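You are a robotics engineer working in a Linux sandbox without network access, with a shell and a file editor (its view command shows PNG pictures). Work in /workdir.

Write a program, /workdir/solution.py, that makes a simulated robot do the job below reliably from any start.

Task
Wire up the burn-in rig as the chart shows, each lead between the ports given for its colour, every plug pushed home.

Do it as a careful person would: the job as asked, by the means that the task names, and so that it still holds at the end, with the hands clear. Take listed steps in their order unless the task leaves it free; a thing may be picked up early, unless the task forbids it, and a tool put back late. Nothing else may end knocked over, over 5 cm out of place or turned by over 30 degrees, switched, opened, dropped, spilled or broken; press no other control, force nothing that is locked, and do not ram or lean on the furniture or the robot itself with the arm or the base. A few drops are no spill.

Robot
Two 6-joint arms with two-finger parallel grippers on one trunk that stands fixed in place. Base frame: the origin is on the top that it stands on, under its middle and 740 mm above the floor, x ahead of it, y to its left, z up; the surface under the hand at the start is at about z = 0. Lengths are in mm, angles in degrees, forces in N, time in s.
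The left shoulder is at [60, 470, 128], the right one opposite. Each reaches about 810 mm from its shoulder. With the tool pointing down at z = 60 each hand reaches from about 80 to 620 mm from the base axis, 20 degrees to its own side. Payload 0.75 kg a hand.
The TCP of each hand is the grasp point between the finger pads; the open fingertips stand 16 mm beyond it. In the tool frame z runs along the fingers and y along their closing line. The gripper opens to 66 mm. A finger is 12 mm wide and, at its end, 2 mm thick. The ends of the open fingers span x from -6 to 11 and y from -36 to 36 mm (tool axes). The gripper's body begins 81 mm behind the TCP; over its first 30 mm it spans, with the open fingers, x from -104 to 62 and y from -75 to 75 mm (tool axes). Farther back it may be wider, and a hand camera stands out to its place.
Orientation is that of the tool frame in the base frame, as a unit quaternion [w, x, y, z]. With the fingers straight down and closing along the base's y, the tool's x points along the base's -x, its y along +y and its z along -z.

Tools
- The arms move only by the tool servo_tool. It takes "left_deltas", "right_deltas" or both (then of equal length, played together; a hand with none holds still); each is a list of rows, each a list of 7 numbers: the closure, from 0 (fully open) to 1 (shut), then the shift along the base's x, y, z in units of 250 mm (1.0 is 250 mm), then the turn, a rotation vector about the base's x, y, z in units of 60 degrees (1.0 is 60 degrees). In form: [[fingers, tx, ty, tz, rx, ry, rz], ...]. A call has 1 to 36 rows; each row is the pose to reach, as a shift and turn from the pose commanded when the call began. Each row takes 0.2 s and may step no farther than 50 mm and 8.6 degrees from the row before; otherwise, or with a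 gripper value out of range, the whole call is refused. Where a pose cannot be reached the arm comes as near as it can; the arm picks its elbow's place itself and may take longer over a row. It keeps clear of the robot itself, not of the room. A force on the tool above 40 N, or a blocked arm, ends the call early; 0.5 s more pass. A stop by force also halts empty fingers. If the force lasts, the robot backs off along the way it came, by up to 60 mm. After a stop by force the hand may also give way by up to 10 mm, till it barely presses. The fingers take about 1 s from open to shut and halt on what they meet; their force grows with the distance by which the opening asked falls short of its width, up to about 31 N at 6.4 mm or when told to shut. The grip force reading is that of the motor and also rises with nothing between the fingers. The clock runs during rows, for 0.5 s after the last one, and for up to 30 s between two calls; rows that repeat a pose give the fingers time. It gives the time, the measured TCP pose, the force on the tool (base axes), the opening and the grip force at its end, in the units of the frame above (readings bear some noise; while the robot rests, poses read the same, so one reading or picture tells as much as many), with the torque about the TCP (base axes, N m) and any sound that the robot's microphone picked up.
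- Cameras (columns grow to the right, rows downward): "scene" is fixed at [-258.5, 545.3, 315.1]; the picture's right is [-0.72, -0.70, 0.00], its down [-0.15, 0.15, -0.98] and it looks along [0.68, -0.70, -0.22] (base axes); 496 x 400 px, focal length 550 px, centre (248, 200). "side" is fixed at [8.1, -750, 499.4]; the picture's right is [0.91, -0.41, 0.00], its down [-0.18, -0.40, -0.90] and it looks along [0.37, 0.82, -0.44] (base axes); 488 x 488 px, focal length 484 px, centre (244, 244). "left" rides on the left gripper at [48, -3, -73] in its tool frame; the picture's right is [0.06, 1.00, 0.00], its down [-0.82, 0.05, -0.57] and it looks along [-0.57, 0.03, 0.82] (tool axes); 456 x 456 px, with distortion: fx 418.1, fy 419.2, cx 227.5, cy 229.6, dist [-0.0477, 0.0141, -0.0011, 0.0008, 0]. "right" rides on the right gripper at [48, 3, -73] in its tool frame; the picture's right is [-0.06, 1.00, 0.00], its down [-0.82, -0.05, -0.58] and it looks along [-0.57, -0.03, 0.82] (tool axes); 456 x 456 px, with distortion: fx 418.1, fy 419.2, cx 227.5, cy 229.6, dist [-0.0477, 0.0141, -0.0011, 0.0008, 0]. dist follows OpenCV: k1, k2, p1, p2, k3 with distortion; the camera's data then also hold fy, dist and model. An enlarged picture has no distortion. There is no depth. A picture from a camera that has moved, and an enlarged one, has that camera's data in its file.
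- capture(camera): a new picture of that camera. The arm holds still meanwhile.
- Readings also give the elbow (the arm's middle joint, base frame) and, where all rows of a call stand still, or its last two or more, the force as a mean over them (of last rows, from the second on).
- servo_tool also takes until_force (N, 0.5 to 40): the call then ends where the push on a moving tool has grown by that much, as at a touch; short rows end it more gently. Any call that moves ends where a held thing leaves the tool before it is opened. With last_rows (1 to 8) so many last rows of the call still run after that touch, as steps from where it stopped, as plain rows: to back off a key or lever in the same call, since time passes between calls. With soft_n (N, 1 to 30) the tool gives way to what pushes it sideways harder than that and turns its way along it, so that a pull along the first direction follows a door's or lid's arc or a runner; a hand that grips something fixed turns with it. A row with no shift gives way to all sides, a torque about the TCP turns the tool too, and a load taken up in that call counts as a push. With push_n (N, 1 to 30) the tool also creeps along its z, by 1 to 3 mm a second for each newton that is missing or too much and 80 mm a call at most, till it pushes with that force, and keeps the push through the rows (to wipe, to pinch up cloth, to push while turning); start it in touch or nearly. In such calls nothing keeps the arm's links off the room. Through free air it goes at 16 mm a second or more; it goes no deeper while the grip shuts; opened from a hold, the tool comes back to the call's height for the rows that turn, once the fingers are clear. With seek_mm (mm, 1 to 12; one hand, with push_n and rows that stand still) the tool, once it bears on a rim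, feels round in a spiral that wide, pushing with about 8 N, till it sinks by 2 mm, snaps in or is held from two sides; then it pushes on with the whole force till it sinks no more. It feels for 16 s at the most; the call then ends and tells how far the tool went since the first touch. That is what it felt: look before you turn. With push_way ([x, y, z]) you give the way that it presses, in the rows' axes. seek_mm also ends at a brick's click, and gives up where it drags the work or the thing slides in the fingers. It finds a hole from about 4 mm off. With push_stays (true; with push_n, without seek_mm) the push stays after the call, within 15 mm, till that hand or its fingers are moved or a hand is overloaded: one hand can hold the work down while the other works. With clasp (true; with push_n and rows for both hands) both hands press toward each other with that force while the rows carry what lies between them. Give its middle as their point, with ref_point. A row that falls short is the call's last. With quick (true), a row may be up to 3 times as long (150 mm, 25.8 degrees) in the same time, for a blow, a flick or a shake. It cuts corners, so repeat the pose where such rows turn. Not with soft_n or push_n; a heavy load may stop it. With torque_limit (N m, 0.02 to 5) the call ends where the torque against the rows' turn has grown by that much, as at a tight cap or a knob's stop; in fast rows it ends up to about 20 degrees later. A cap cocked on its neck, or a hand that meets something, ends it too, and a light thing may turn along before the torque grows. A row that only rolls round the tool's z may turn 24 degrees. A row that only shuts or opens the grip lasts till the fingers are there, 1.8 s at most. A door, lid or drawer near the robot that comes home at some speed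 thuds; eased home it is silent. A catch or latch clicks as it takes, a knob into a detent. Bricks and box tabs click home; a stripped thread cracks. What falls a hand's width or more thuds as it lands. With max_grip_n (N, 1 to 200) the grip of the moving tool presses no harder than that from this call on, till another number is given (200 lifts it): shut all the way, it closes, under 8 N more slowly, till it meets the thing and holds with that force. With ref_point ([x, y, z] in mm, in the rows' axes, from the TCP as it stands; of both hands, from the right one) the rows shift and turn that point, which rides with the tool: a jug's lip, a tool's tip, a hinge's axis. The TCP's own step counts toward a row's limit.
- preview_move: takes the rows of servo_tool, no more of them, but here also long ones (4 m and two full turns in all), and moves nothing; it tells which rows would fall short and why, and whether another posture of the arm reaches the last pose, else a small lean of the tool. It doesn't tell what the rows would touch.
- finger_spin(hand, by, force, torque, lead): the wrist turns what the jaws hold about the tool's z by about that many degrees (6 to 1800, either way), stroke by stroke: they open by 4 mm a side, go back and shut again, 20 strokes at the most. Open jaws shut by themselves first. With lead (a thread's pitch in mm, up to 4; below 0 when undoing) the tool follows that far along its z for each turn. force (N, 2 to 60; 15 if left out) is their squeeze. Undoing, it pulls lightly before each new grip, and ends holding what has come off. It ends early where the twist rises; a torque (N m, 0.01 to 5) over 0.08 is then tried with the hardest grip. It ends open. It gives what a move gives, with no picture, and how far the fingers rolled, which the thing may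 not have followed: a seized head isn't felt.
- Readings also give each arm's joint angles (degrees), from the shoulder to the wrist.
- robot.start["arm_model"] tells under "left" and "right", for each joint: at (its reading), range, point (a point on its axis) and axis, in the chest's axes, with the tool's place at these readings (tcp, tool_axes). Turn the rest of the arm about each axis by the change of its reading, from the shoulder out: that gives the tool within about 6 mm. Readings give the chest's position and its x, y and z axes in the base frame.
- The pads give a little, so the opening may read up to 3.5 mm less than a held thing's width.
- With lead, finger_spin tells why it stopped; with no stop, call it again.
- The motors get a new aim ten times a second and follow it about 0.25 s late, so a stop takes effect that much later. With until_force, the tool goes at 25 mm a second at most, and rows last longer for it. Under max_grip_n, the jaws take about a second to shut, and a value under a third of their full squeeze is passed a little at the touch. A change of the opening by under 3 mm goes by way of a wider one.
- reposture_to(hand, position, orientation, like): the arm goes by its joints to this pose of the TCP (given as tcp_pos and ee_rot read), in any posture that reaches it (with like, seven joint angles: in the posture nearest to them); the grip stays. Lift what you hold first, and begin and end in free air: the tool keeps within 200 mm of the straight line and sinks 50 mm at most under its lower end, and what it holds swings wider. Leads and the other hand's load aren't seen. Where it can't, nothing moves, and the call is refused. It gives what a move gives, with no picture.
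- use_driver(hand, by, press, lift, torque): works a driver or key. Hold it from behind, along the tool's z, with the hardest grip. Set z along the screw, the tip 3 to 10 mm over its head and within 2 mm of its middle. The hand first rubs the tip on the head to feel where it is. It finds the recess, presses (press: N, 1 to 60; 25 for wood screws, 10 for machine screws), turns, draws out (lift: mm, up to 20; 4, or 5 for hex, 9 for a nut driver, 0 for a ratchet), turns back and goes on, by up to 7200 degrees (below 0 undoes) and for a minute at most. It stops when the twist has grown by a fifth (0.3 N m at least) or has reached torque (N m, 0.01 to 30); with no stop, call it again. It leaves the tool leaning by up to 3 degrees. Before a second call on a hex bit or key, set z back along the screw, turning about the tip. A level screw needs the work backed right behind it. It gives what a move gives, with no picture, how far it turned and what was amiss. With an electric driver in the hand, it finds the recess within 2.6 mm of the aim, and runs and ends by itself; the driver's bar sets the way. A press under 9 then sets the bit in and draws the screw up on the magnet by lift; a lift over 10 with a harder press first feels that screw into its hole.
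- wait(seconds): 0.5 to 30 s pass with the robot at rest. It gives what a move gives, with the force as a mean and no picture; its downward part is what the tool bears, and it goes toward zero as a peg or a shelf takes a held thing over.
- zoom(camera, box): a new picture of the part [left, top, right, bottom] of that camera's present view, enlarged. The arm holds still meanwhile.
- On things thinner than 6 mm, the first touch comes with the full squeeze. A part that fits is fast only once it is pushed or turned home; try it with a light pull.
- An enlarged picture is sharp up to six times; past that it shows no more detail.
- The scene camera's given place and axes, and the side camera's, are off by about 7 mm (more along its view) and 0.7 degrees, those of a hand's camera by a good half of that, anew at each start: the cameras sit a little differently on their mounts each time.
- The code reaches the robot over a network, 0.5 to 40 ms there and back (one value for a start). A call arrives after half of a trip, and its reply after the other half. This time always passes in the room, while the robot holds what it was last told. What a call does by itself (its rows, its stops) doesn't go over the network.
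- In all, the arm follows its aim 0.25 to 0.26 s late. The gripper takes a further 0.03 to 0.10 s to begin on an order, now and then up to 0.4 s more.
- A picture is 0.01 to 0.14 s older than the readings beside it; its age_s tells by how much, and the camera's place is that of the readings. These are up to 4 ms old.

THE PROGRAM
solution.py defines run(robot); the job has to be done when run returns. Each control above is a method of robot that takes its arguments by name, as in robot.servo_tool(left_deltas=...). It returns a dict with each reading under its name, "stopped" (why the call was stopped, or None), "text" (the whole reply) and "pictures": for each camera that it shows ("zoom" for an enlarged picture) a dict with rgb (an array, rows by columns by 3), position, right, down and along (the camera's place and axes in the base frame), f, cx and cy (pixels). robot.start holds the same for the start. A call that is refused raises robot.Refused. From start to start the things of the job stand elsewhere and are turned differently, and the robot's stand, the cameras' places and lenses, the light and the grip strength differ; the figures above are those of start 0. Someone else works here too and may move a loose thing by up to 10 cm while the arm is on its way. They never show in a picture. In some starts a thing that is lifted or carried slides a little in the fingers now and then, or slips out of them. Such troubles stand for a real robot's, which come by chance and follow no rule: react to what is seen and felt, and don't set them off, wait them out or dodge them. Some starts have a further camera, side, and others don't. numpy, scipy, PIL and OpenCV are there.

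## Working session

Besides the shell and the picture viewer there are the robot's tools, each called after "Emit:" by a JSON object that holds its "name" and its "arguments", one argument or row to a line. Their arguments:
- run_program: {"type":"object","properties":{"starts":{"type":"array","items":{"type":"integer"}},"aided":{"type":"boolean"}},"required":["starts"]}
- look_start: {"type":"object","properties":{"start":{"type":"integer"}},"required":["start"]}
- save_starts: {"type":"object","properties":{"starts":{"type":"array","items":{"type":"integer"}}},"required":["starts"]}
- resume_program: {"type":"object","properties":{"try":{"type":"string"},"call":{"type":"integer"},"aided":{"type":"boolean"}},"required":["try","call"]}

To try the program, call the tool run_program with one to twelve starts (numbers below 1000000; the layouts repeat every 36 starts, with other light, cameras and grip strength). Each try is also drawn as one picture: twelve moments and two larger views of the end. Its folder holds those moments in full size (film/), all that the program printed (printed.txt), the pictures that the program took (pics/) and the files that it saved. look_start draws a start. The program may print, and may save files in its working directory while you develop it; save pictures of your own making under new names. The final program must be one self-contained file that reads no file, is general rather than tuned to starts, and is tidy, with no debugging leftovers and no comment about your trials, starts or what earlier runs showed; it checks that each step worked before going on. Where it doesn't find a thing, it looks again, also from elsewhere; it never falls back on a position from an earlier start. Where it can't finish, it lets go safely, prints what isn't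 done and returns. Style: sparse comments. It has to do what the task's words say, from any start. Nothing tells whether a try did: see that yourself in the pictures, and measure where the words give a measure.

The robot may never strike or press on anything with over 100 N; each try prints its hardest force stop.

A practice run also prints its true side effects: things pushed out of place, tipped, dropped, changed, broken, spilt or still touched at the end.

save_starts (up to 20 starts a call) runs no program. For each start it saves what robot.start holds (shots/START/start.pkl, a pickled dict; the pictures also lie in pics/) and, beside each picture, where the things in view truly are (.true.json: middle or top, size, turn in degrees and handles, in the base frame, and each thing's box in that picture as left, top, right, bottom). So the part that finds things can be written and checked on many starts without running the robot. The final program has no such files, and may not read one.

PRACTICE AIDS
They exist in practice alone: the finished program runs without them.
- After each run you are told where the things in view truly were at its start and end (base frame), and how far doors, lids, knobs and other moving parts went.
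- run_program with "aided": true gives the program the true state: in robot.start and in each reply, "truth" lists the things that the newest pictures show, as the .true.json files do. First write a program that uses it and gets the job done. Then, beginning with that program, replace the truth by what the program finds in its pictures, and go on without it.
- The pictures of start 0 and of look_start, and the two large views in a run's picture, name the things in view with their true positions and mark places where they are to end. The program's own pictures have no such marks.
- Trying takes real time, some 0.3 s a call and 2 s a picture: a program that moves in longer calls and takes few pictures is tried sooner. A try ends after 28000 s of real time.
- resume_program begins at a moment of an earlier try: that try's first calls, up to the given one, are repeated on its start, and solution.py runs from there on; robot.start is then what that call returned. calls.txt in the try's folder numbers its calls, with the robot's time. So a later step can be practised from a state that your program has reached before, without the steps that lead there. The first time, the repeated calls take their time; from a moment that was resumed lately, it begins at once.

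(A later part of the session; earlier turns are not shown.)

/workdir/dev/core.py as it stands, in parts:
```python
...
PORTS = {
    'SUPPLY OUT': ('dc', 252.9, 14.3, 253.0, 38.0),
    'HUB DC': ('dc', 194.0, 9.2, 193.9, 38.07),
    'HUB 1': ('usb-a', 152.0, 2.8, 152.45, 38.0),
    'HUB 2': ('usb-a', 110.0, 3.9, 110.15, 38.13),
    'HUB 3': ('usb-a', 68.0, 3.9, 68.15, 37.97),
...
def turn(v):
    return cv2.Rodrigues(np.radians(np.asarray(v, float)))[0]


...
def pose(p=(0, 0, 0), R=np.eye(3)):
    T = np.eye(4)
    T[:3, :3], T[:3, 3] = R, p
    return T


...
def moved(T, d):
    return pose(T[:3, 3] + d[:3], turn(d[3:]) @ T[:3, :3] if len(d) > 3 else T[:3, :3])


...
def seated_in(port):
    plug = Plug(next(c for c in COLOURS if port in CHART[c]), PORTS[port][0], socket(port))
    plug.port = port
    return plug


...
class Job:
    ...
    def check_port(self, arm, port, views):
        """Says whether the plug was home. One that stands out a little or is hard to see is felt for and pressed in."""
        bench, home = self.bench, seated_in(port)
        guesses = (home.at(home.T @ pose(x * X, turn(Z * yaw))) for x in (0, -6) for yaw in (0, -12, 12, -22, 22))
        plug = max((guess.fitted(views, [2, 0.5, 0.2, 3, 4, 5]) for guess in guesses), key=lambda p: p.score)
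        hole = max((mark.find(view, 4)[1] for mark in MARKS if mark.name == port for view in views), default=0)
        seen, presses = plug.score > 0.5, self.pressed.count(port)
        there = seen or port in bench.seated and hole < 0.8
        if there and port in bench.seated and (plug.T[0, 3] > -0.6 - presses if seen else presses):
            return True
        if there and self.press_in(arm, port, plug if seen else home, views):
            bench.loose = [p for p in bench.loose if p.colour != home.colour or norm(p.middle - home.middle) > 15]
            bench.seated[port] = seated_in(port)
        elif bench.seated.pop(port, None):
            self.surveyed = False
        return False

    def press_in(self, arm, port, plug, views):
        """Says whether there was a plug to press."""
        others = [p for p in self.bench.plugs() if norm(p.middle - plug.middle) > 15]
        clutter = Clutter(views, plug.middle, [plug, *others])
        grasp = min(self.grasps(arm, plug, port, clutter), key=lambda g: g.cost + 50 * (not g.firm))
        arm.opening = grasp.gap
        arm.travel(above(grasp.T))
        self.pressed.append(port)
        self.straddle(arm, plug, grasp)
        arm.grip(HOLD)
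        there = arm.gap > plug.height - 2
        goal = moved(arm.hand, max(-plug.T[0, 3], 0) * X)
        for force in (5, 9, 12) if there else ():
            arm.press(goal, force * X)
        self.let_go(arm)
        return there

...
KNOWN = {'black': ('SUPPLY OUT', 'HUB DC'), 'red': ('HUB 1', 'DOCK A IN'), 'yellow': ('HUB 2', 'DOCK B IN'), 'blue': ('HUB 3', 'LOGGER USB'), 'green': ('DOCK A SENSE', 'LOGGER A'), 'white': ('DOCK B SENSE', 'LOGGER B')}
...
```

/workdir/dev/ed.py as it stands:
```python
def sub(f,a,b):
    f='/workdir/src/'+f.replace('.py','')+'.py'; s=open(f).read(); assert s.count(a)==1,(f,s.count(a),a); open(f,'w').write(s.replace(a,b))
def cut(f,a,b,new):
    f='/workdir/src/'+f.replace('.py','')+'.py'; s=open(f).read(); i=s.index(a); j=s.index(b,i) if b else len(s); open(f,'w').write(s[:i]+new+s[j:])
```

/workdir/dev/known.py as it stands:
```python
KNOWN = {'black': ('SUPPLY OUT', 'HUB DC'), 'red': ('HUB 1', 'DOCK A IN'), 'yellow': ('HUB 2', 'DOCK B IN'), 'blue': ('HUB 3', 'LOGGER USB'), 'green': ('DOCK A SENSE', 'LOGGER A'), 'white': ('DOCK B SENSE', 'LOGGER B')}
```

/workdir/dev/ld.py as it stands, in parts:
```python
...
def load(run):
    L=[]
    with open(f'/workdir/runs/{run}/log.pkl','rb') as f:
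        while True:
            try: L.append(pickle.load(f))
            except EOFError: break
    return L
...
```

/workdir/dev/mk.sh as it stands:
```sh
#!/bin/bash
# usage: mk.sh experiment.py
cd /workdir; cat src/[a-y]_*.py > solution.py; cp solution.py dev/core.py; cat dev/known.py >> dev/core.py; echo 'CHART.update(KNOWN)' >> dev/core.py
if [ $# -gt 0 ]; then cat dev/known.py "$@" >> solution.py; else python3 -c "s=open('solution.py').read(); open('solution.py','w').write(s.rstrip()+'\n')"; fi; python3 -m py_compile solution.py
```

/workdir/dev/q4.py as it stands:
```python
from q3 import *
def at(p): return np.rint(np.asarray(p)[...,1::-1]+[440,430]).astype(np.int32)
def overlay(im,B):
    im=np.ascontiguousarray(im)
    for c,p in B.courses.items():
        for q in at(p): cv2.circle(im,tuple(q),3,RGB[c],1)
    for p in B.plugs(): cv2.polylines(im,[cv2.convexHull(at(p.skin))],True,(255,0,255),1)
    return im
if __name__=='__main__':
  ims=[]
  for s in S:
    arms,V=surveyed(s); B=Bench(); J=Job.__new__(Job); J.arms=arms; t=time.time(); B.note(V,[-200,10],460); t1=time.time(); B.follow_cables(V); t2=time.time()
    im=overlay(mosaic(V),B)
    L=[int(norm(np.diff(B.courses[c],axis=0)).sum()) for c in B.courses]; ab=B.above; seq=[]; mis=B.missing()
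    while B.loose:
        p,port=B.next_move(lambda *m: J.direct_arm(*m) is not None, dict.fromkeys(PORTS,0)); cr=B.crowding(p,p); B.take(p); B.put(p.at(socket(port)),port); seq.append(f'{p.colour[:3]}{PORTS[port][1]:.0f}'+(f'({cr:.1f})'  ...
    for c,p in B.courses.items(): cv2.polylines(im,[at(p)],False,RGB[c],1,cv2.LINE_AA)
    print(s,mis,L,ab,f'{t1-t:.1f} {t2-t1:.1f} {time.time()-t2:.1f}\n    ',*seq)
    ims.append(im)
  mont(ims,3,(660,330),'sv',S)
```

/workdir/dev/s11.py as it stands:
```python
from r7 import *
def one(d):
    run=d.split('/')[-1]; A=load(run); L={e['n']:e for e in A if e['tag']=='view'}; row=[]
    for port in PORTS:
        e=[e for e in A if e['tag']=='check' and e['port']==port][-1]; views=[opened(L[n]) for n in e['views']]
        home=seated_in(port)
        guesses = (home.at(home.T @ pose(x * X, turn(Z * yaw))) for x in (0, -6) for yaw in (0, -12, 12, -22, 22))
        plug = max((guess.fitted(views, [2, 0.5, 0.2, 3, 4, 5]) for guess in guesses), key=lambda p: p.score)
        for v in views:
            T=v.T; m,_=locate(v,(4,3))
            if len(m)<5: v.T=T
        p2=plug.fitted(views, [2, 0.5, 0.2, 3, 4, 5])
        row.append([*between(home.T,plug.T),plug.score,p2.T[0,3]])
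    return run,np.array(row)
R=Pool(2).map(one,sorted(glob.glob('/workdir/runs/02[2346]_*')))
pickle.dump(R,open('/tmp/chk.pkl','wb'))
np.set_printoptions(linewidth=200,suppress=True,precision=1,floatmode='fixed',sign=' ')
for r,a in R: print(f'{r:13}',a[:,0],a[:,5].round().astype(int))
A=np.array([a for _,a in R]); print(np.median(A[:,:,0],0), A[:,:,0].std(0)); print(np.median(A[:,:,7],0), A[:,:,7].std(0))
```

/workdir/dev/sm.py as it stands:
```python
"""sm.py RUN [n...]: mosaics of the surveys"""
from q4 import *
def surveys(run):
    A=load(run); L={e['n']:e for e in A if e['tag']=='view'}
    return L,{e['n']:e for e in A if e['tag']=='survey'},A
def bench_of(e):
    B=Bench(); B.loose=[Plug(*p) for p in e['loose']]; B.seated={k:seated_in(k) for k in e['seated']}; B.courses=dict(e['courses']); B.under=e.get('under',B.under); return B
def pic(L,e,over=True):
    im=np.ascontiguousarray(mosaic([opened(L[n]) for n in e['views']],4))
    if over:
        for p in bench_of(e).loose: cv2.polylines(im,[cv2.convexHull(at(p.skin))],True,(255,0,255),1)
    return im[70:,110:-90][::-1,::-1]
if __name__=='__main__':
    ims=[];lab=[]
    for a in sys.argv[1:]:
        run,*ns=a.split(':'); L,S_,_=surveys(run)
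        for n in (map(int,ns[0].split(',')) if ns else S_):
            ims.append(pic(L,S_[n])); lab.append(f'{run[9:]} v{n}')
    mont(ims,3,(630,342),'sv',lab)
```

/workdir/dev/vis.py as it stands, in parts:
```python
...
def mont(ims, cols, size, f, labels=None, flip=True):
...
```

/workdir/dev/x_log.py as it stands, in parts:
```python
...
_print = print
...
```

```bash
cd /workdir; cat src/e_clutter.py; cd dev; sed -i 's/runs\/026_/runs\/02[2346]_/' s11.py; python3 s11.py
```

```text
def cable_points(views, colour, grid, pixels, plugs):
    """The points of the grid that lie in the middle of a cable of this colour in the views."""
    values = []
    for view, uv in zip(views, pixels):
        scale = norm(view.T[:3, 3] - grid.mean(0)) / view.f[0]
        others = np.max([p for c, p in view.paints.items() if c != colour], 0) > 0.5
        blind = view.hidden.copy()
        blind[[0, -1]] = blind[:, [0, -1]] = True
        for plug in plugs:
            if plug.colour == colour:
                blind |= view.covered(plug.skin, 1.2 / scale)
        own = (view.paints[colour] > 0.5) & ~blind & ~others
        inside, outside = (cv2.distanceTransform(m.astype(np.uint8), cv2.DIST_L2, 5) * scale for m in (own, ~own))
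        blind |= cv2.dilate((inside > 5).astype(np.uint8), np.ones([int(11 / scale)] * 2)) > 0
        value = np.clip(cv2.GaussianBlur(np.minimum(inside - outside, 1.8), (0, 0), 0.8) + 0.3, -4, 2)
        values.append(sample(np.where(blind, 0, np.where(others, np.maximum(value, -0.3), value)), uv))
    values = np.array(values)
    kept = np.flatnonzero((values.sum(0) > 2.4 + 0.2 * len(views)) & ((values > 1.2).sum(0) >= 2))
    score, votes = values[:, kept].sum(0), values[:, kept] > 0.5
    wins = np.zeros(len(kept))
    for view, uv, vote in zip(views, pixels, votes):
        best = np.zeros(view.grey.shape, np.float32)
        at = tuple(np.rint(uv[kept][vote]).astype(int).T[::-1])
        np.maximum.at(best, at, score[vote])
        wins[vote] += score[vote] > 0.87 * cv2.dilate(best, np.ones((5, 5)))[at]
    points = grid[kept[wins >= np.maximum(2, votes.sum(0) - 1)]]
    tree = KDTree(points)
    count, pieces = connected_components(tree.sparse_distance_matrix(tree, 3))
    spans = np.array([norm(np.ptp(points[pieces == k], axis=0)) for k in range(count)])
    return points[spans[pieces] > 9]


def above(T):
    """Where a hand comes down from to this pose."""
    return moved(T, -24 * T[:3, 2] + 12 * Z)


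class Grasp:
    """Where the hand goes to take hold of something, how wide it opens, and how much speaks against it.

    The fingers come down run mm ahead of the place and slide to it; they draw what they hold back before they lift it.
    """

    def __init__(self, place, yaw, tilt, low=1.0, gap=25.0, run=0, firm=True):
        R = attitude(tilt, yaw)
        pad = np.array([*place[:2], low + (TIP_BACK - TIP_FRONT) / 2 * abs(R[2, 0])])
        self.T = pose(pad - R @ [(TIP_FRONT + TIP_BACK) / 2, 0, TIP_Z], R)
        self.yaw, self.tilt, self.low, self.gap, self.run = yaw, tilt, low, gap, run
        self.firm, self.back, self.harm, self.cost = firm, 0, 0, 0

    def hindrance(self, points, radii, weights):
        """For each point, how badly the fingers would meet it: from brushing it aside to catching it."""
        x, y, z = ((points - self.T[:3, 3]) @ self.T[:3, :3]).T
        depth = np.maximum(TIP_Z - z, 0)
        beside = np.maximum(TIP_FRONT - x, x - TIP_BACK) - WIDENING * depth
        met = ramp(np.maximum(beside - 0.7, z - TIP_Z) - radii, 0.5, -1.2)
        out = abs(y) - self.gap / 2
        caught = ramp(out + 2 * (radii == 0), 1.8, 0)
        return met * (weights * ramp(out - THICKENING * depth - radii, 1.5, -2) + 5 * caught)


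class Clutter:
    """What lies around a place: points along the cables' middles, and the plugs."""

    def __init__(self, views, middle, plugs, reach=70):
        self.plugs = plugs
        grid = lattice(np.arange(middle[0] - reach, min(middle[0] + reach, -12)),
                       np.arange(middle[1] - reach, middle[1] + reach), np.arange(CABLE, 34)).reshape(-1, 3)
        pixels = [view.px(grid).astype(np.float32) for view in views]
        cables = [cable_points(views, colour, grid, pixels, plugs) for colour in COLOURS]
        colours, points = np.repeat(COLOURS, [len(c) for c in cables]), np.vstack(cables)
        real = np.ones(len(points), bool)
        for plug in plugs:
            local = carry(inverse(plug.T), points)
            real &= plug.clearance(local) > np.where(colours == plug.colour, 1.4, 0.3)
            metal = norm(np.maximum(abs(local - X * plug.tip / 2) - np.r_[plug.tip, HOLES[plug.kind]] / 2, 0))
            real &= ~np.isin(colours, ['black', 'white']) | (metal > 0.5)
        self.colours, self.points = colours[real], points[real]

    def obstacles(self, plug):
        """The points near a plug that are not its own, their radii, and how bad it is to brush them."""
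        local = carry(inverse(plug.T), self.points)
        behind = -local[:, 0] - plug.length
        own = (self.colours == plug.colour) & (behind > -1) & (abs(local[:, 1]) < 5 + 0.25 * behind)
        parts = [(self.points[~own], CABLE, 0.8)]
        parts += [(p.skin, *((1, 12) if p.port else (0, 1.5))) for p in self.plugs if p is not plug]
        table = np.vstack([np.c_[points, np.tile(rest, (len(points), 1))] for points, *rest in parts])
        table = table[abs((table[:, :3] - plug.middle) @ turn(Z * plug.yaw)[:, 1]) < 36]
        return table[:, :3], table[:, 3], table[:, 4]

    def grasps(self, plug):
        """Ways to take the plug, the best first: firmly by its body or, just to shift it, by its boot or its top."""
        points, radii, weights = self.obstacles(plug)
        width, height = plug.breadth, plug.width + plug.height - plug.breadth
        ahead, across, _ = axes = turn(Z * plug.yaw).T
        x, y, z = axes @ (points - plug.T[:3, 3]).T
        on_top = (abs(y) < width / 2 + 1) & (x < plug.tip + 1) & (z > 1.5)
        solid = radii < CABLE
        low = solid | (points[:, 2] < plug.middle[2] - 0.5)
        tilts, boot = (3, 10) if plug.on_edge else (25, 15, 32, 3), -plug.length / 2 - 9
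        spots = [*product((0, -5, 5), (0, 1.8, 3.3), [0]), *product([0], [0], (-45, -35, -26, -18, 18, 26, 35)),
                 (boot, 0, 0)]
        found = []

        def rate(grasp, stages, cost):
            harm = np.max([count * grasp.hindrance(points - at * ahead, radii, weights) for at, count in stages], 0)
            grasp.harm = np.sort(np.r_[0, 0, 0, harm])[-3:].mean()
            grasp.cost = grasp.harm + cost + 0.012 * abs(grasp.tilt - tilts[0])
            found.append(grasp)

        for tilt, flip, (along, high, run), *sides in product(tilts, (0, 180), spots, *[(6, 4, 2.5, 1)] * 2):
            place = carry(plug.T, plug.centre + along * X) + across * (sides[0] - sides[1]) / 2
            grasp = Grasp(place, plug.yaw + flip, tilt, max(place[2] - height / 2 - 0.5, 0) + 0.8 + high,
                          (width if along > boot else 5) + sum(sides), run, firm=along > boot)
            stages = [(run, 1), *((run * share, low) for share in (0, 0.33, 0.67) if run)]
            if grasp.firm and (run < 0 or (on_top & (x > along - plug.length / 2)).any() or plug.T[0, 3] > -plug.tip):
                grasp.back = plug.length / 2 - along + plug.tip + 4
                stages += [(-grasp.back * share, solid) for share in (0.5, 1)]
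            rate(grasp, stages, flip / 120 + 0.06 * abs(along) + (0.12 + 0.008 * tilt) * high + 0.6 * (run != 0)
                 + 0.035 * sum((6 - side) ** 2 for side in sides) + (abs(run) + grasp.back) / 80)
        for tilt, yaw, along in product((25, 15, 32, 3, -12), range(-80, 81, 20), (0, -8, 8)):
            place = carry(plug.T, plug.centre + along * X)
            rate(Grasp(place, yaw, tilt, place[2] + height / 2, HOLD, firm=False), [(0, 1)], 2.2 + 0.06 * abs(along))
        return sorted(found, key=lambda g: g.cost)


022_start11   [ 0.9  0.3  0.5  0.6  0.6  0.5  0.9  0.3  0.4  0.9  0.4 -0.2] [-1  0  0  0  0 -1  0 -2  0  0 -1  0]
022_start12   [ 1.7  0.7  0.6  0.1  0.1  0.6  0.8  0.5  0.6  0.2 -0.1 -0.3] [ 0  0  0  0  0  0  0 -1  0  0 -1  0]
022_start16   [ 2.7  1.0  0.6  0.7  0.5  0.2  0.5  0.4  0.3  0.2  0.2 -0.2] [-1  0  0  0  0  0  0  0  0 -1  0  0]
022_start18   [ 1.4 -0.4  0.5  0.8  0.5  0.3  0.3  0.2 -0.3  0.4  0.4 -0.1] [ 0  0  0  1  0  0  0 -1  0  0 -1  0]
022_start19   [-0.4  0.3 -0.2  0.5  0.1  0.6  0.4  0.5  0.3  0.1  0.2  0.0] [ 0  0  1  0  0  0  0  0  0 -1  0  0]
022_start2    [ 1.5  0.8  0.4  0.6  0.6  0.5 -0.0  0.3  0.4  0.3 -0.1  0.5] [ 0  0  0  0  0  0  0  0  0  0 -1  0]
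022_start22   [ 0.9  0.4  0.1  0.4 -0.4  0.6  0.5  0.6  0.3  0.5  0.1  0.5] [-1  0  3  1  2  1  0  0  0  0 -1  0]
022_start23   [ 2.3  1.0  0.6  0.5 -0.5  0.7 -0.5  0.3  0.3  0.4  0.4 -0.1] [-1  0  2  0  2  0  0  0 -1 -1 -1 -1]
022_start25   [-0.7  0.9 -0.1  0.4  0.7  0.2  0.4  0.4  0.2  0.4  0.0 -0.1] [ 0 -3  0  0  1  1  0  0  0  1 -1  0]
022_start4    [ 0.8  0.7  0.6  0.5  0.6  0.6  0.4  0.5  0.3  0.4 -0.2  0.1] [ 0  0  0  0  0  0 -1  0  0  1 -1  0]
022_start6    [-0.1  0.8  0.6  0.4  0.3  0.6  0.5  0.3  0.2  0.4  0.4  0.1] [ 0  0  0  0  0  0 -1 -1  0  0 -1  0]
022_start8    [ 0.0  0.8  0.2  0.7  0.0  0.1  0.4  0.3  0.2  0.1 -0.1 -0.3] [-1  1  4  0  0  2  0  0  0 -2 -1  0]
023_start111  [-0.9  0.6 -0.3 -0.2  0.8 -0.8  0.0  0.3 -0.1  0.4  0.3  0.1] [ 2  1  5 -2 -1  0  0 -2 -1 -1 -1  0]
023_start118  [ 0.9  0.7 -0.3  0.5  0.6  0.2  0.5  0.4  0.0  0.5  0.3 -0.0] [-1  0  4  0  1  0  0  0  0  0 -1  0]
023_start121  [ 0.8  0.4  0.4  0.2  0.3  0.5  0.6  0.1  0.1  0.2  0.2  0.3] [ 0  0  0 -1  1  0  0  0  0 -3 -1  0]
023_start128  [ 0.6  0.9  0.4  0.5  0.6  0.6  0.5  0.4  0.5  0.9 -0.1  0.2] [-1  0  0  0  0  0  0  0  0  0  0  0]
023_start134  [ 1.4  0.6 -0.2  0.8  0.8  0.5  0.7  0.4  0.2  0.8  0.2  0.1] [ 0  1  4  0 -1  0  0  0  0  0  0  0]
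023_start135  [ 1.2  0.5 -0.1  0.4 -0.6 -1.0  0.8  0.0  0.4  0.5  0.3  0.1] [-1  0  0  0  5  0  0 -1  0  0 -1  0]
023_start136  [ 1.6  0.6  0.5  0.6  0.7  0.6  0.6  0.5  0.4  0.8  0.4  0.1] [ 0  0  0  0  0  0 -1 -1  0  0  0  0]
023_start138  [-0.2  0.2  0.5  0.4 -0.1  0.4  0.3  0.4  0.5  0.4  0.4  0.3] [ 0  0  1  0 -4  0  0 -2  0 -1  0  0]
023_start139  [ 1.3  0.8  0.4  0.6  0.2  0.3  0.5  0.0 -0.2  0.3  0.1  0.0] [-1  0  1  0  1  0 -1  0  0  0 -1  0]
023_start141  [-0.1  0.2  0.4  0.3 -0.0 -0.3  0.7  0.5  0.7 -0.1  0.6  0.1] [ 0  0  0  0  0 -1  0  0  0 -4 -1  0]
023_start142  [ 1.0  0.5  0.5  0.8  0.7  0.6  0.5 -0.4  0.0  0.8  0.5 -0.0] [-1 -1  0 -1  0  0  0 -5  0  0 -1  0]
023_start143  [-0.8  0.5  0.4  0.4  0.3  0.5  0.3  0.5  0.2  0.8  0.1 -0.1] [ 0  0  0  0  1  0  0  0  0  0  0  0]
024_start144  [-0.4  0.6  0.4  0.4 -0.7  0.4  0.5  0.4 -0.0  0.3  0.1 -0.0] [ 1  0  0  0  1  0  0  0  0 -1  0  0]
024_start145  [ 0.9  0.7 -0.0  0.6  0.5  0.4  0.1  0.4  0.1  0.4  0.2  0.0] [ 0  1  2  0  1  0  0  0  0  0  0 -1]
024_start147  [ 2.1  0.7  0.2  0.8  0.7  0.7  0.7  0.1 -0.3  0.9  0.5 -0.2] [ 0  0  1  0  1  0  0 -1  0  0  0  0]
024_start149  [ 1.4  0.6  0.3  0.8  0.6 -0.1 -0.0  0.3  0.3  0.5  0.2  0.1] [ 0  0  0  0  0  0 -1  0  0  0 -1  0]
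024_start151  [ 1.8  1.1  0.6 -0.2  0.7  0.6  0.4  0.3 -0.7  0.2  0.0  0.0] [ 0  0  1  0  0  0  0  0  0  1  0  0]
024_start153  [ 1.6 -0.8 -0.1  0.6  0.5  0.5  0.7  0.5  0.5  0.5  0.2  0.3] [ 0  0  3  0  0  0  0  0  0  0 -1  0]
024_start157  [-0.3 -0.3  0.4  0.3 -1.0  0.5  0.5  0.2  0.2  0.4  0.1  0.4] [ 0  1  0  0  4  0  0  0  0  0 -1  0]
024_start158  [ 0.1  0.6 -0.2  0.7  0.6  0.4  0.5  0.4  0.1  0.3  0.1  0.2] [ 1  0  3  0  0  0 -1  0  0  0 -1  0]
024_start164  [ 0.6  0.4 -0.3  0.4  0.5  0.3  0.2  0.4  0.5  0.1 -0.5 -0.0] [ 0  0  4  0  0  0  0  0  0  0 -1  0]
024_start172  [-0.4  0.5  0.4  0.4  0.4  0.5  0.6  0.5  0.7  0.7  0.5 -0.1] [ 0  0  0  0  0  0 -1 -1  0  0 -1  0]
024_start177  [-0.2  0.3  0.3  0.4  0.5  0.0  0.7  0.5  0.3  0.6  0.2  0.0] [ 0  0  1  1  0 -1  0  0  0 -1  0  0]
024_start178  [ 0.8  0.7  0.7  0.7  0.6  0.5  0.7  0.5  0.2  0.4  0.6 -0.3] [-1  0  0  0  0  0  0  0  0 -2  0  0]
026_start180  [ 0.7  0.8  0.6  0.7 -0.0  0.5  0.5  0.4  0.0  0.5  0.3  0.3] [-1  1  0  0  0  0  0  0  0  0  0  0]
026_start189  [ 1.5  0.6  0.3  0.4  0.4  0.7  0.5  0.6  0.6  0.5  0.3  0.1] [ 0  0  2  0  0  0  0  0  0  0 -1 -1]
026_start193  [ 3.0  0.7  0.7  0.5 -0.1  0.6  0.7  0.5  0.3  0.4  0.0 -0.1] [ 0  0  0  0  2  0  0  0  0  0 -1  0]
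026_start195  [ 0.8  0.7  0.7  0.9  0.1  0.6  0.3  0.5 -0.0  0.6  0.5  0.5] [ 0  0  0  0 -2  0  0  0  0  0 -1  0]
026_start197  [ 0.9  0.5  0.5  0.9  0.7  0.5  0.8  0.4  0.2  0.7 -0.0 -0.1] [-1  0  0  0  0  0 -1  0  0  1 -1  0]
026_start199  [ 0.8  0.6  0.5  0.7  0.2  0.5  0.3  0.4  0.1  0.1 -0.1  0.0] [ 0  0  0  0  1  0  0  0  0  1 -1  0]
026_start200  [ 1.5  0.5  0.7  0.5  0.5  0.3  0.2  0.3  0.2  0.5 -0.1  0.1] [ 0 -1  0  0  0  0 -1  0  0  0 -1  0]
026_start201  [ 0.8  0.2  0.4  0.5  0.4  0.6  0.8  0.5  0.6  0.7  0.0  0.3] [ 0  1  0  0  0  0 -1  0  0  0 -1  0]
026_start204  [ 1.5  0.6  0.5  0.7  0.8  0.7  0.2  0.6  0.3  0.6  0.4  0.2] [ 0  0  0  0  0  0  0  0  0  0  0  0]
026_start205  [ 2.0  0.8  0.4  0.5 -0.2 -0.3  0.6  0.6  0.3  0.5  0.3  0.4] [ 0  0 -1  0  1  2 -1  0  0 -1  0  0]
026_start209  [ 0.9  0.5  0.2  0.4  0.5  0.2  0.4 -0.2 -0.1 -0.0 -0.1  0.1] [ 3 -1  1  0  0  1 -1 -5  0 -2 -1  0]
026_start212  [ 1.2  0.8  0.1  0.9  0.8  0.5  0.7  0.3  0.1  0.6  0.6  0.2] [-1  0  4 -1 -1  0  0  0  0  0 -1  0]
[ 0.9  0.6  0.4  0.5  0.5  0.5  0.5  0.4  0.2  0.4  0.2  0.1] [ 0.9  0.3  0.3  0.2  0.4  0.3  0.3  0.2  0.3  0.2  0.2  0.2]
[ 2.3  0.6  0.4  0.4  0.3  0.3  0.3  0.3  0.2  0.4  0.1  0.3] [ 1.4  0.3  0.3  0.2  0.3  0.3  0.2  0.1  0.2  0.2  0.2  0.2]
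```

```bash
cd /workdir/dev; cat ../runs/027_start875382/pics/709_right.json; cat > u2.py <<'EOF'
from sm import *
import glob, json
ims=[];lab=[]
for run,P in (('027_start875382',[459,-254,24]),('027_start301683',[459,-60,24])):
    sel=[]
    for f in sorted(glob.glob(f'/workdir/runs/{run}/pics/*.png')):
        if 'left' not in f and 'right' not in f: continue
        j=json.load(open(f[:-3]+'json')); j=j.get('camera',j) if isinstance(j.get('camera'),dict) else j
        R=np.array([j['right'],j['down'],j['along']]); c=R@(np.array(P)-j['position']); uv=c[:2]/c[2]*418+228
        if c[2]>110 and 100<uv[0]<350 and 20<uv[1]<420: sel.append((f,uv,c[2]))
    for f,uv,d in sel[::max(1,len(sel)//20)]:
        k=d/418*200/170; M=np.array([[k,0,100-k*uv[0]],[0,k,80-k*uv[1]]])
        ims.append(cv2.warpAffine(cv2.imread(f)[...,::-1].copy(),M,(200,200),flags=cv2.INTER_CUBIC)); lab.append(run[-3:]+' '+f.split('/')[-1][:5])
mont(ims,9,200,'sv',lab)
EOF
python3 u2.py
```

```text
{"position": [399.1, -291.3, 182.3], "right": [-0.4234, 0.9018, -0.0859], "down": [0.8043, 0.4178, 0.4225], "along": [0.417, 0.1098, -0.9023], "f": 418.1, "cx": 227.5, "cy": 229.6, "fy": 419.2, "dist": [-0.0477, 0.0141, -0.0011, 0.0008, 0], "model": "radial", "age_s": 0.129}
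```

View /workdir/v/sv.png

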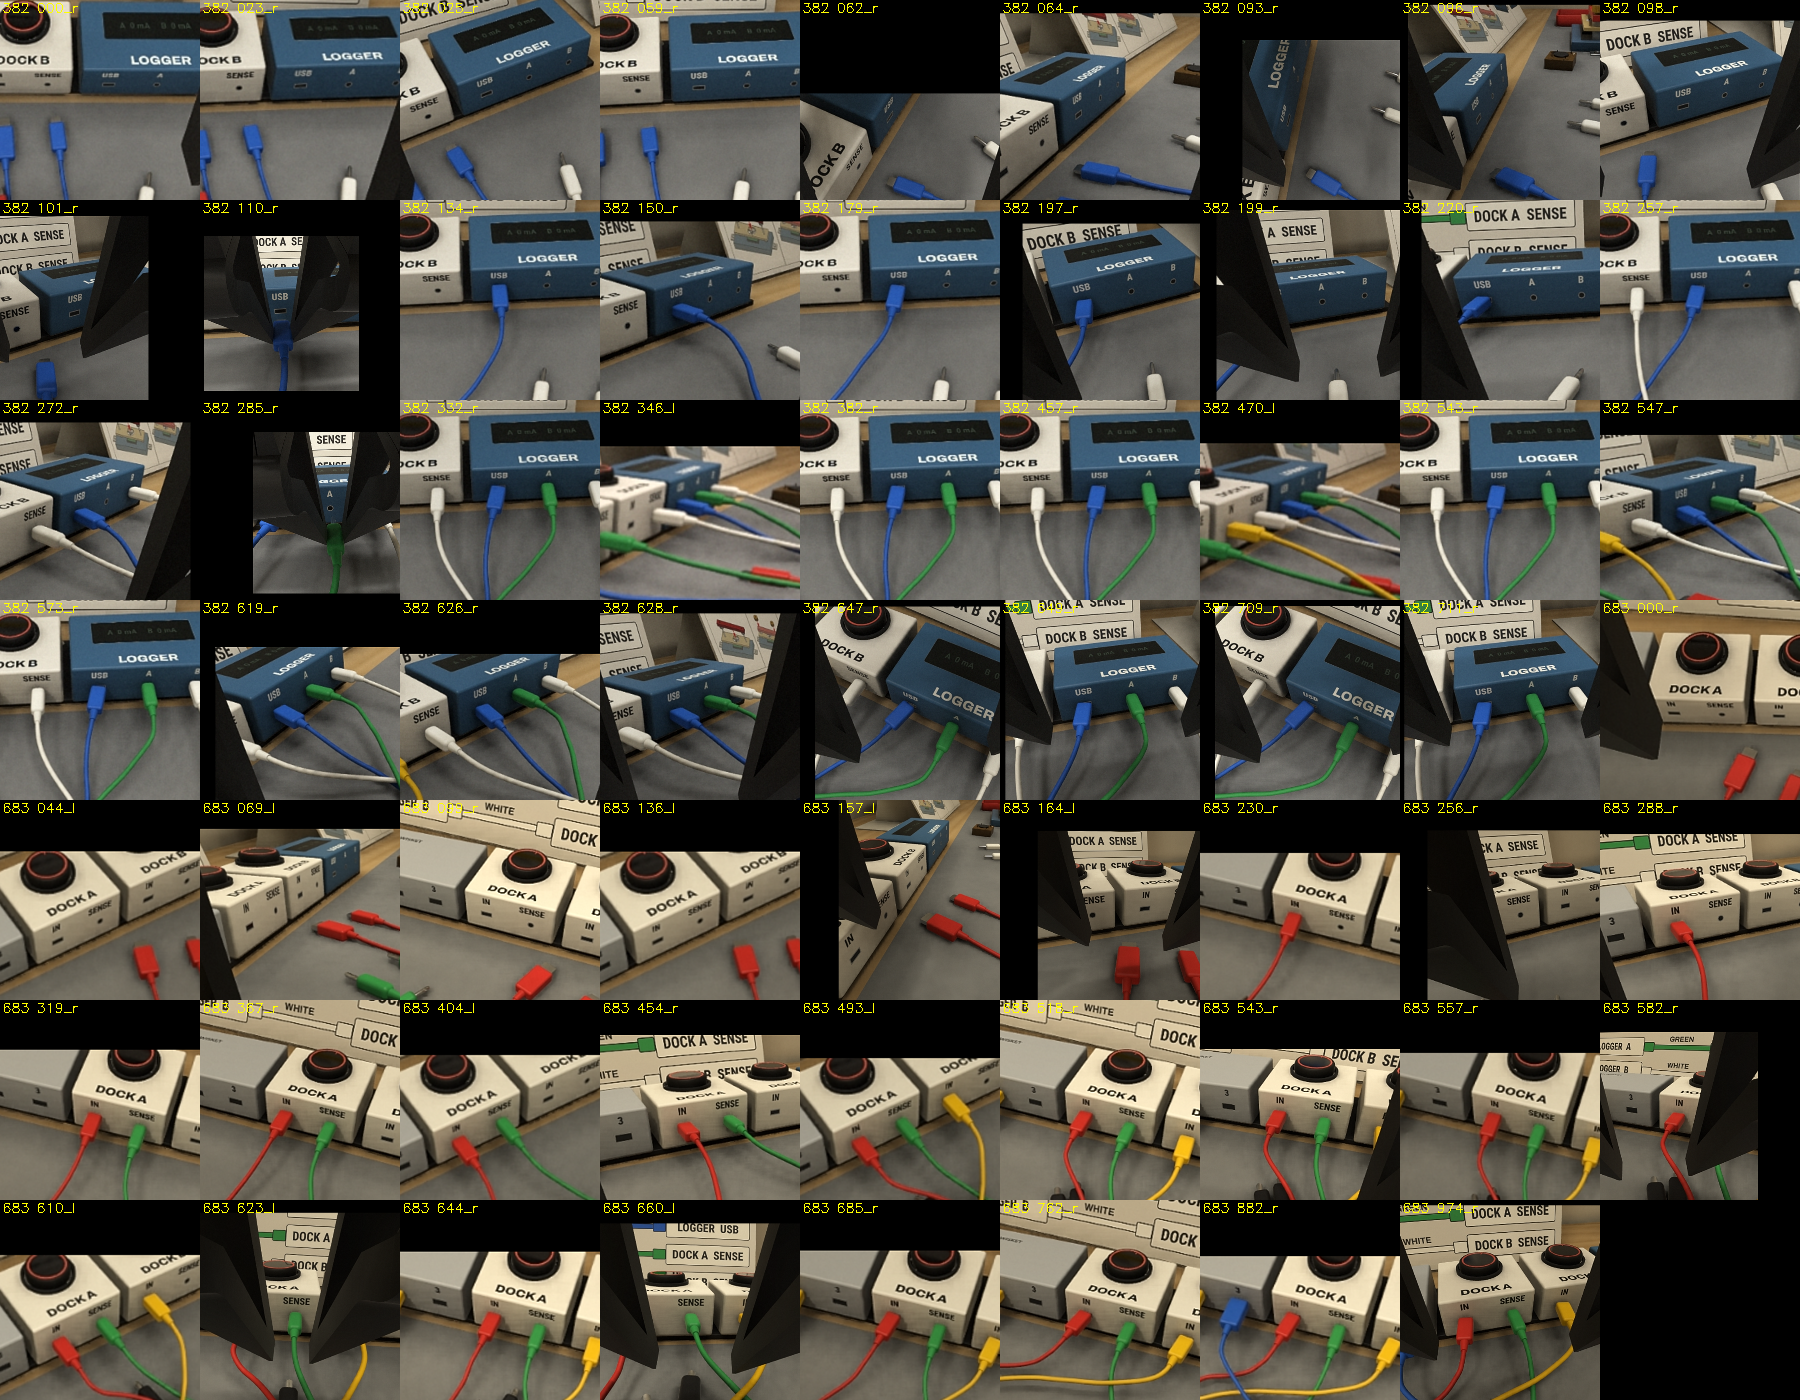

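```bash
cd /workdir/dev; python3 - <<'EOF'
from ed import *
sub('g_job', '''        """Says whether the plug was home. One that stands out a little or is hard to see is felt for and pressed in."""''',
 '''        """Says whether the plug was home. One that stands out, is askew or is hard to see is gripped and pressed in."""''')
sub('g_job', '''        if there and port in bench.seated and (plug.T[0, 3] > -0.6 - presses if seen else presses):
''', '''        snug = plug.T[0, 3] > -0.6 - presses and abs(plug.yaw) < 6 + 5 * presses
        if there and port in bench.seated and (snug if seen else presses):
''')
sub('g_job', '''        goal = moved(arm.hand, max(-plug.T[0, 3], 0) * X)
''', '''        root = plug.T[:3, 3]
        goal = pose(root + max(-root[0], 0) * X, turn(-plug.yaw * Z)) @ pose(-root) @ arm.hand
''')
import pickle, numpy as np
S=pickle.load(open('/workdir/shots/6/start.pkl','rb'))
def plain(x): return {k:plain(v) for k,v in x.items()} if isinstance(x,dict) else np.asarray(x).tolist()
open('x_res.py','w').write(f'''
_MODEL = {plain(S['arm_model'])!r}
_run2 = run
_rc2 = Job.read_chart
def _read2(s):
    _rc2(s); s.bench.seated = {{p: seated_in(p) for p in PORTS}}
Job.read_chart = _read2
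def run(robot):
    _print(list(robot.start))
    robot.start.setdefault('arm_model', _MODEL)
    robot.start['pictures'] = {{side: robot.capture(camera=side)['pictures'][side] for side in ('left', 'right')}}
    _run2(robot)
''')
EOF
cd /workdir; awk 'length>120' src/*.py; dev/mk.sh dev/x_log.py dev/x_res.py
```

```text
(no output)
```

Emit:
{"name": "resume_program", "arguments": {
  "try": "027_start875382",
  "call": 662
}}

```text
start 875382: the program ran to its end; ended at 1247 s after 104 calls; force stops 0; side effects: none; picture: runs/028_start875382/film.png
truly, at the start (base frame, mm): black lead middle [245.0, 66.0, 2.0]; black plug middle [369.0, 64.0, 6.0], turned -93.0 degrees; black plug middle [353.0, 24.0, 6.0], turned -102.0 degrees; red lead middle [245.0, -161.0, 3.0]; red plug middle [359.0, -117.0, 5.0], turned -79.0 degrees; red plug middle [366.0, -163.0, 5.0], turned -80.0 degrees; yellow lead middle [239.0, 129.0, 3.0]; yellow plug middle [345.0, 176.0, 5.0], turned -73.0 degrees; yellow plug middle [360.0, 133.0, 5.0], turned -79.0 degrees; blue lead middle [312.0, -205.0, 2.0]; blue plug middle [427.0, -164.0, 5.0], turned -84.0 degrees; blue plug middle [432.0, -209.0, 5.0], turned -84.0 degrees; green lead middle [304.0, -131.0, 2.0]; green plug middle [411.0, -71.0, 5.0], turned -72.0 degrees; green plug middle [425.0, -115.0, 5.0], turned -72.0 degrees; white lead middle [253.0, -270.0, 2.0]
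truly, at the end (base frame, mm): black lead middle [344.0, 145.0, 11.0]; black plug middle [461.0, 170.0, 24.0], turned -90.0 degrees; black plug middle [461.0, 111.0, 24.0], turned -90.0 degrees; red lead middle [348.0, -19.0, 12.0]; red plug middle [459.0, 69.0, 24.0], turned -90.0 degrees; red plug middle [460.0, -67.0, 24.0], turned -90.0 degrees; yellow lead middle [362.0, -43.0, 15.0]; yellow plug middle [459.0, 27.0, 24.0], turned -90.0 degrees; yellow plug middle [460.0, -159.0, 24.0], turned -91.0 degrees; blue lead middle [358.0, -130.0, 11.0]; blue plug middle [459.0, -15.0, 24.0], turned -89.0 degrees; blue plug middle [460.0, -253.0, 23.0], turned -90.0 degrees; green lead middle [367.0, -169.0, 15.0]; green plug middle [463.0, -109.0, 24.0], turned -90.0 degrees; green plug middle [464.0, -296.0, 24.0], turned -91.0 degrees; white lead middle [345.0, -270.0, 10.0]
['stopped', 'text', 'clock', 'left_tcp_pos', 'left_ee_rot', 'left_ft_force', 'left_ft_torque', 'left_finger_gap', 'left_grip_force', 'left_joint angles', 'left_elbow', 'right_tcp_pos', 'right_ee_rot', 'right_ft_force', 'right_ft_torque', 'right_finger_gap', 'right_grip_force', 'right_joint angles', 'right_elbow', "right joints allow a turn about the tool's z of", 'chest position', 'chest axes', 'pictures', 'arm_model']
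```

```bash
cd /workdir; cut -c1-160 runs/028_start875382/say.txt | grep -v chart
```

```text
[1116s v13] begin [-466.1   84.5   -2.3]
[1128s v16] CHART ok
[1128s v16] check 12
[1173s v28]   PRESS LOGGER USB -1.4 blue usb-c [-13.9, -167.3, 24.2] y-15 r-0 p3 m0.94 f1.00
[1177s v28]   pick tilt 25 yaw -15 low 20.0 gap 25.0 run 0 back 23.5 cost 0.3 harm 0.0
[1180s v28]   down [ -17.4 -166.3   38.1] [-0.3 -0.5 -0.4 -0.2 -0.2  0.2] [-2.7 -2.   0.1]
[1181s v28]   grip 2.2 11.8 30.2 low 19.4
[1182s v28]   press 5.0 None [-15.5  -1.5  11.8]
[1183s v28]   press 9.0 None [-18.4   0.5  10.3]
[1185s v28]   press 12.0 None [-19.8  -1.3   8.7]
[1188s v28]   !! port LOGGER USB kept
[1194s v30] checked False
[1194s v30] check 12
[1244s v44] checked True
[1247s v44] END real 1791
```

Emit:
{"name": "resume_program", "arguments": {
  "try": "027_start301683",
  "call": 928
}}

```text
start 301683: the program ran to its end; ended at 1739 s after 118 calls; force stops 0; side effects: none; picture: runs/029_start301683/film.png
truly, at the start (base frame, mm): black lead middle [252.0, 173.0, 4.0]; black plug middle [369.0, 133.0, 6.0], turned -122.0 degrees; black plug middle [341.0, 99.0, 6.0], turned -113.0 degrees; red lead middle [309.0, -59.0, 2.0]; red plug middle [428.0, -79.0, 5.0], turned -111.0 degrees; red plug middle [413.0, -122.0, 5.0], turned -111.0 degrees; yellow lead middle [299.0, 182.0, 4.0]; yellow plug middle [401.0, 241.0, 5.0], turned -76.0 degrees; yellow plug middle [419.0, 197.0, 5.0], turned -71.0 degrees; blue lead middle [226.0, -209.0, 2.0]; blue plug middle [328.0, -146.0, 5.0], turned -69.0 degrees; blue plug middle [346.0, -188.0, 5.0], turned -69.0 degrees; green lead middle [254.0, 44.0, 2.0]; green plug middle [371.0, 11.0, 5.0], turned -117.0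 degrees; green plug middle [350.0, -31.0, 5.0], turned -117.0 degrees; white lead middle [268.0, -317.0, 2.0]
truly, at the end (base frame, mm): black lead middle [401.0, 153.0, 13.0]; black plug middle [461.0, 161.0, 24.0], turned -90.0 degrees; black plug middle [461.0, 220.0, 24.0], turned -90.0 degrees; red lead middle [386.0, 100.0, 10.0]; red plug middle [459.0, 119.0, 24.0], turned -90.0 degrees; red plug middle [459.0, -16.0, 23.0], turned -92.0 degrees; yellow lead middle [392.0, 36.0, 14.0]; yellow plug middle [459.0, 77.0, 24.0], turned -90.0 degrees; yellow plug middle [460.0, -108.0, 23.0], turned -94.0 degrees; blue lead middle [360.0, -91.0, 12.0]; blue plug middle [459.0, 35.0, 24.0], turned -89.0 degrees; blue plug middle [460.0, -204.0, 24.0], turned -90.0 degrees; green lead middle [361.0, -127.0, 10.0]; green plug middle [464.0, -59.0, 24.0], turned -90.0 degrees; green plug middle [464.0, -246.0, 24.0], turned -90.0 degrees; white lead middle [345.0, -217.0, 12.0]
['stopped', 'text', 'clock', 'left_tcp_pos', 'left_ee_rot', 'left_ft_force', 'left_ft_torque', 'left_finger_gap', 'left_grip_force', 'left_joint angles', 'left_elbow', 'right_tcp_pos', 'right_ee_rot', 'right_ft_force', 'right_ft_torque', 'right_finger_gap', 'right_grip_force', 'right_joint angles', 'right_elbow', "left joints allow a turn about the tool's z of", 'chest position', 'chest axes', 'pictures', 'arm_model']
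```

```bash
cd /workdir; cut -c1-160 runs/029_start301683/say.txt | grep -v chart; awk '{t=substr($1,2)+0} t>=1885 && t<=1930' runs/026_start209/say.txt | cut -c1-170
```

```text
[1590s v13] begin [-474.4   33.1   -1.5]
[1605s v17] CHART ok
[1605s v17] check 12
[1634s v25]   PRESS DOCK A IN -0.4 red usb-c [-13.3, 18.6, 24.0] y-9 r1 p-0 m0.99 f1.00
[1639s v25]   pick tilt 25 yaw -9 low 19.8 gap 21.5 run 0 back 23.5 cost 0.8 harm 0.0
[1643s v25]   down [-16.6  20.9  38. ] [-0.3  0.3 -0.2  0.   0.1 -0. ] [-3.8 -5.2  0.6]
[1644s v25]   grip 2.2 12.1 20.5 low 19.9
[1645s v25]   press 5.0 None [-5.9  2.7  8.9]
[1647s v25]   press 9.0 None [-12.1   0.1   2.4]
[1648s v25]   press 12.0 None [-12.7   4.2   5.3]
[1652s v25]   !! port DOCK A IN kept
[1658s v27]   PRESS DOCK B IN -0.6 yellow usb-c [-13.4, -73.0, 23.9] y-11 r1 p2 m0.98 f1.00
[1662s v27]   pick tilt 25 yaw -11 low 19.7 gap 25.0 run 0 back 23.5 cost 0.3 harm 0.0
[1666s v27]   down [-16.9 -72.3  37.9] [ 0.5  0.5 -0.9 -0.   0.   0.1] [-0.8 -1.   1.1]
[1667s v27]   grip 2.2 12.1 20.4 low 18.6
[1668s v27]   press 5.0 None [-6.5  0.5  8.9]
[1670s v27]   press 9.0 None [-12.3   2.3   3.6]
[1671s v27]   press 12.0 None [-15.1   3.4   4.2]
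[1674s v27]   !! port DOCK B IN kept
[1687s v31] checked False
[1687s v31] check 12
[1736s v45] checked True
[1739s v45] END real 2099
[1890s v326]   PRESS LOGGER USB -1.5 blue usb-c [-14.5, -169.5, 24.2] y-3 r1 p-3 m0.80 f1.00
[1895s v326]   pick tilt 25 yaw -3 low 20.0 gap 25.0 run 0 back 23.5 cost 0.3 harm 0.0
[1898s v326]   down [ -18.1 -169.3   38.1] [-0.3  0.3 -0.6 -0.1  0.1  0.1] [-3.  -1.3  0.6]
[1899s v326]   grip 2.2 11.9 32.6 low 18.6
[1900s v326]   press 5.0 None [-12.6  -2.2   3.8]
[1902s v326]   press 9.0 None [-16.9  -1.5   2.2]
[1903s v326]   press 12.0 None [-19.9  -0.7   2.1]
[1906s v326]   !! port LOGGER USB kept
[1912s v328]   PRESS LOGGER B -0.7 white jack [-14.2, -255.0, 24.3] y-0 r0 p-3 m0.88 f1.00
[1917s v328]   pick tilt 25 yaw -0 low 19.6 gap 23.0 run 0 back 31.5 cost 0.4 harm 0.0
[1921s v328]   down [ -17.8 -255.    37.8] [-0.3 -0.1 -0.7 -0.1  0.1  0.2] [-3.2 -0.5  1.5]
[1922s v328]   grip 2.2 9.9 26.7 low 19.1
[1923s v328]   press 5.0 None [-13.   -0.5   2.5]
[1924s v328]   press 9.0 None [-17.2  -0.7   2.1]
[1926s v328]   press 12.0 None [-22.7  -1.5   3.4]
[1929s v328]   !! port LOGGER B kept
```

```bash
cd /workdir; dev/mk.sh; md5sum solution.py; cp solution.py old/solution_final_b.py; grep -c "KNOWN\|pickle" solution.py; grep -n "def check_port" -A 38 solution.py
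```

```text
0b7ef1bb6ac1d9f08dad8f51d2f7b35e  solution.py
0
1800:    def check_port(self, arm, port, views):
1801-        """Says whether the plug was home. One that stands out, is askew or is hard to see is gripped and pressed in."""
1802-        bench, home = self.bench, seated_in(port)
1803-        guesses = (home.at(home.T @ pose(x * X, turn(Z * yaw))) for x in (0, -6) for yaw in (0, -12, 12, -22, 22))
1804-        plug = max((guess.fitted(views, [2, 0.5, 0.2, 3, 4, 5]) for guess in guesses), key=lambda p: p.score)
1805-        hole = max((mark.find(view, 4)[1] for mark in MARKS if mark.name == port for view in views), default=0)
1806-        seen, presses = plug.score > 0.5, self.pressed.count(port)
1807-        there = seen or port in bench.seated and hole < 0.8
1808-        snug = plug.T[0, 3] > -0.6 - presses and abs(plug.yaw) < 6 + 5 * presses
1809-        if there and port in bench.seated and (snug if seen else presses):
1810-            return True
1811-        if there and self.press_in(arm, port, plug if seen else home, views):
1812-            bench.loose = [p for p in bench.loose if p.colour != home.colour or norm(p.middle - home.middle) > 15]
1813-            bench.seated[port] = seated_in(port)
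1814-        elif bench.seated.pop(port, None):
1815-            self.surveyed = False
1816-        return False
1817-
1818-    def press_in(self, arm, port, plug, views):
1819-        """Says whether there was a plug to press."""
1820-        others = [p for p in self.bench.plugs() if norm(p.middle - plug.middle) > 15]
1821-        clutter = Clutter(views, plug.middle, [plug, *others])
1822-        grasp = min(self.grasps(arm, plug, port, clutter), key=lambda g: g.cost + 50 * (not g.firm))
1823-        arm.opening = grasp.gap
1824-        arm.travel(above(grasp.T))
1825-        self.pressed.append(port)
1826-        self.straddle(arm, plug, grasp)
1827-        arm.grip(HOLD)
1828-        there = arm.gap > plug.height - 2
1829-        root = plug.T[:3, 3]
1830-        goal = pose(root + max(-root[0], 0) * X, turn(-plug.yaw * Z)) @ pose(-root) @ arm.hand
1831-        for force in (5, 9, 12) if there else ():
1832-            arm.press(goal, force * X)
1833-        self.let_go(arm)
1834-        return there
1835-
1836-    def recover(self):
1837-        """Put down whatever a hand still holds."""
1838-        self.surveyed = False
```

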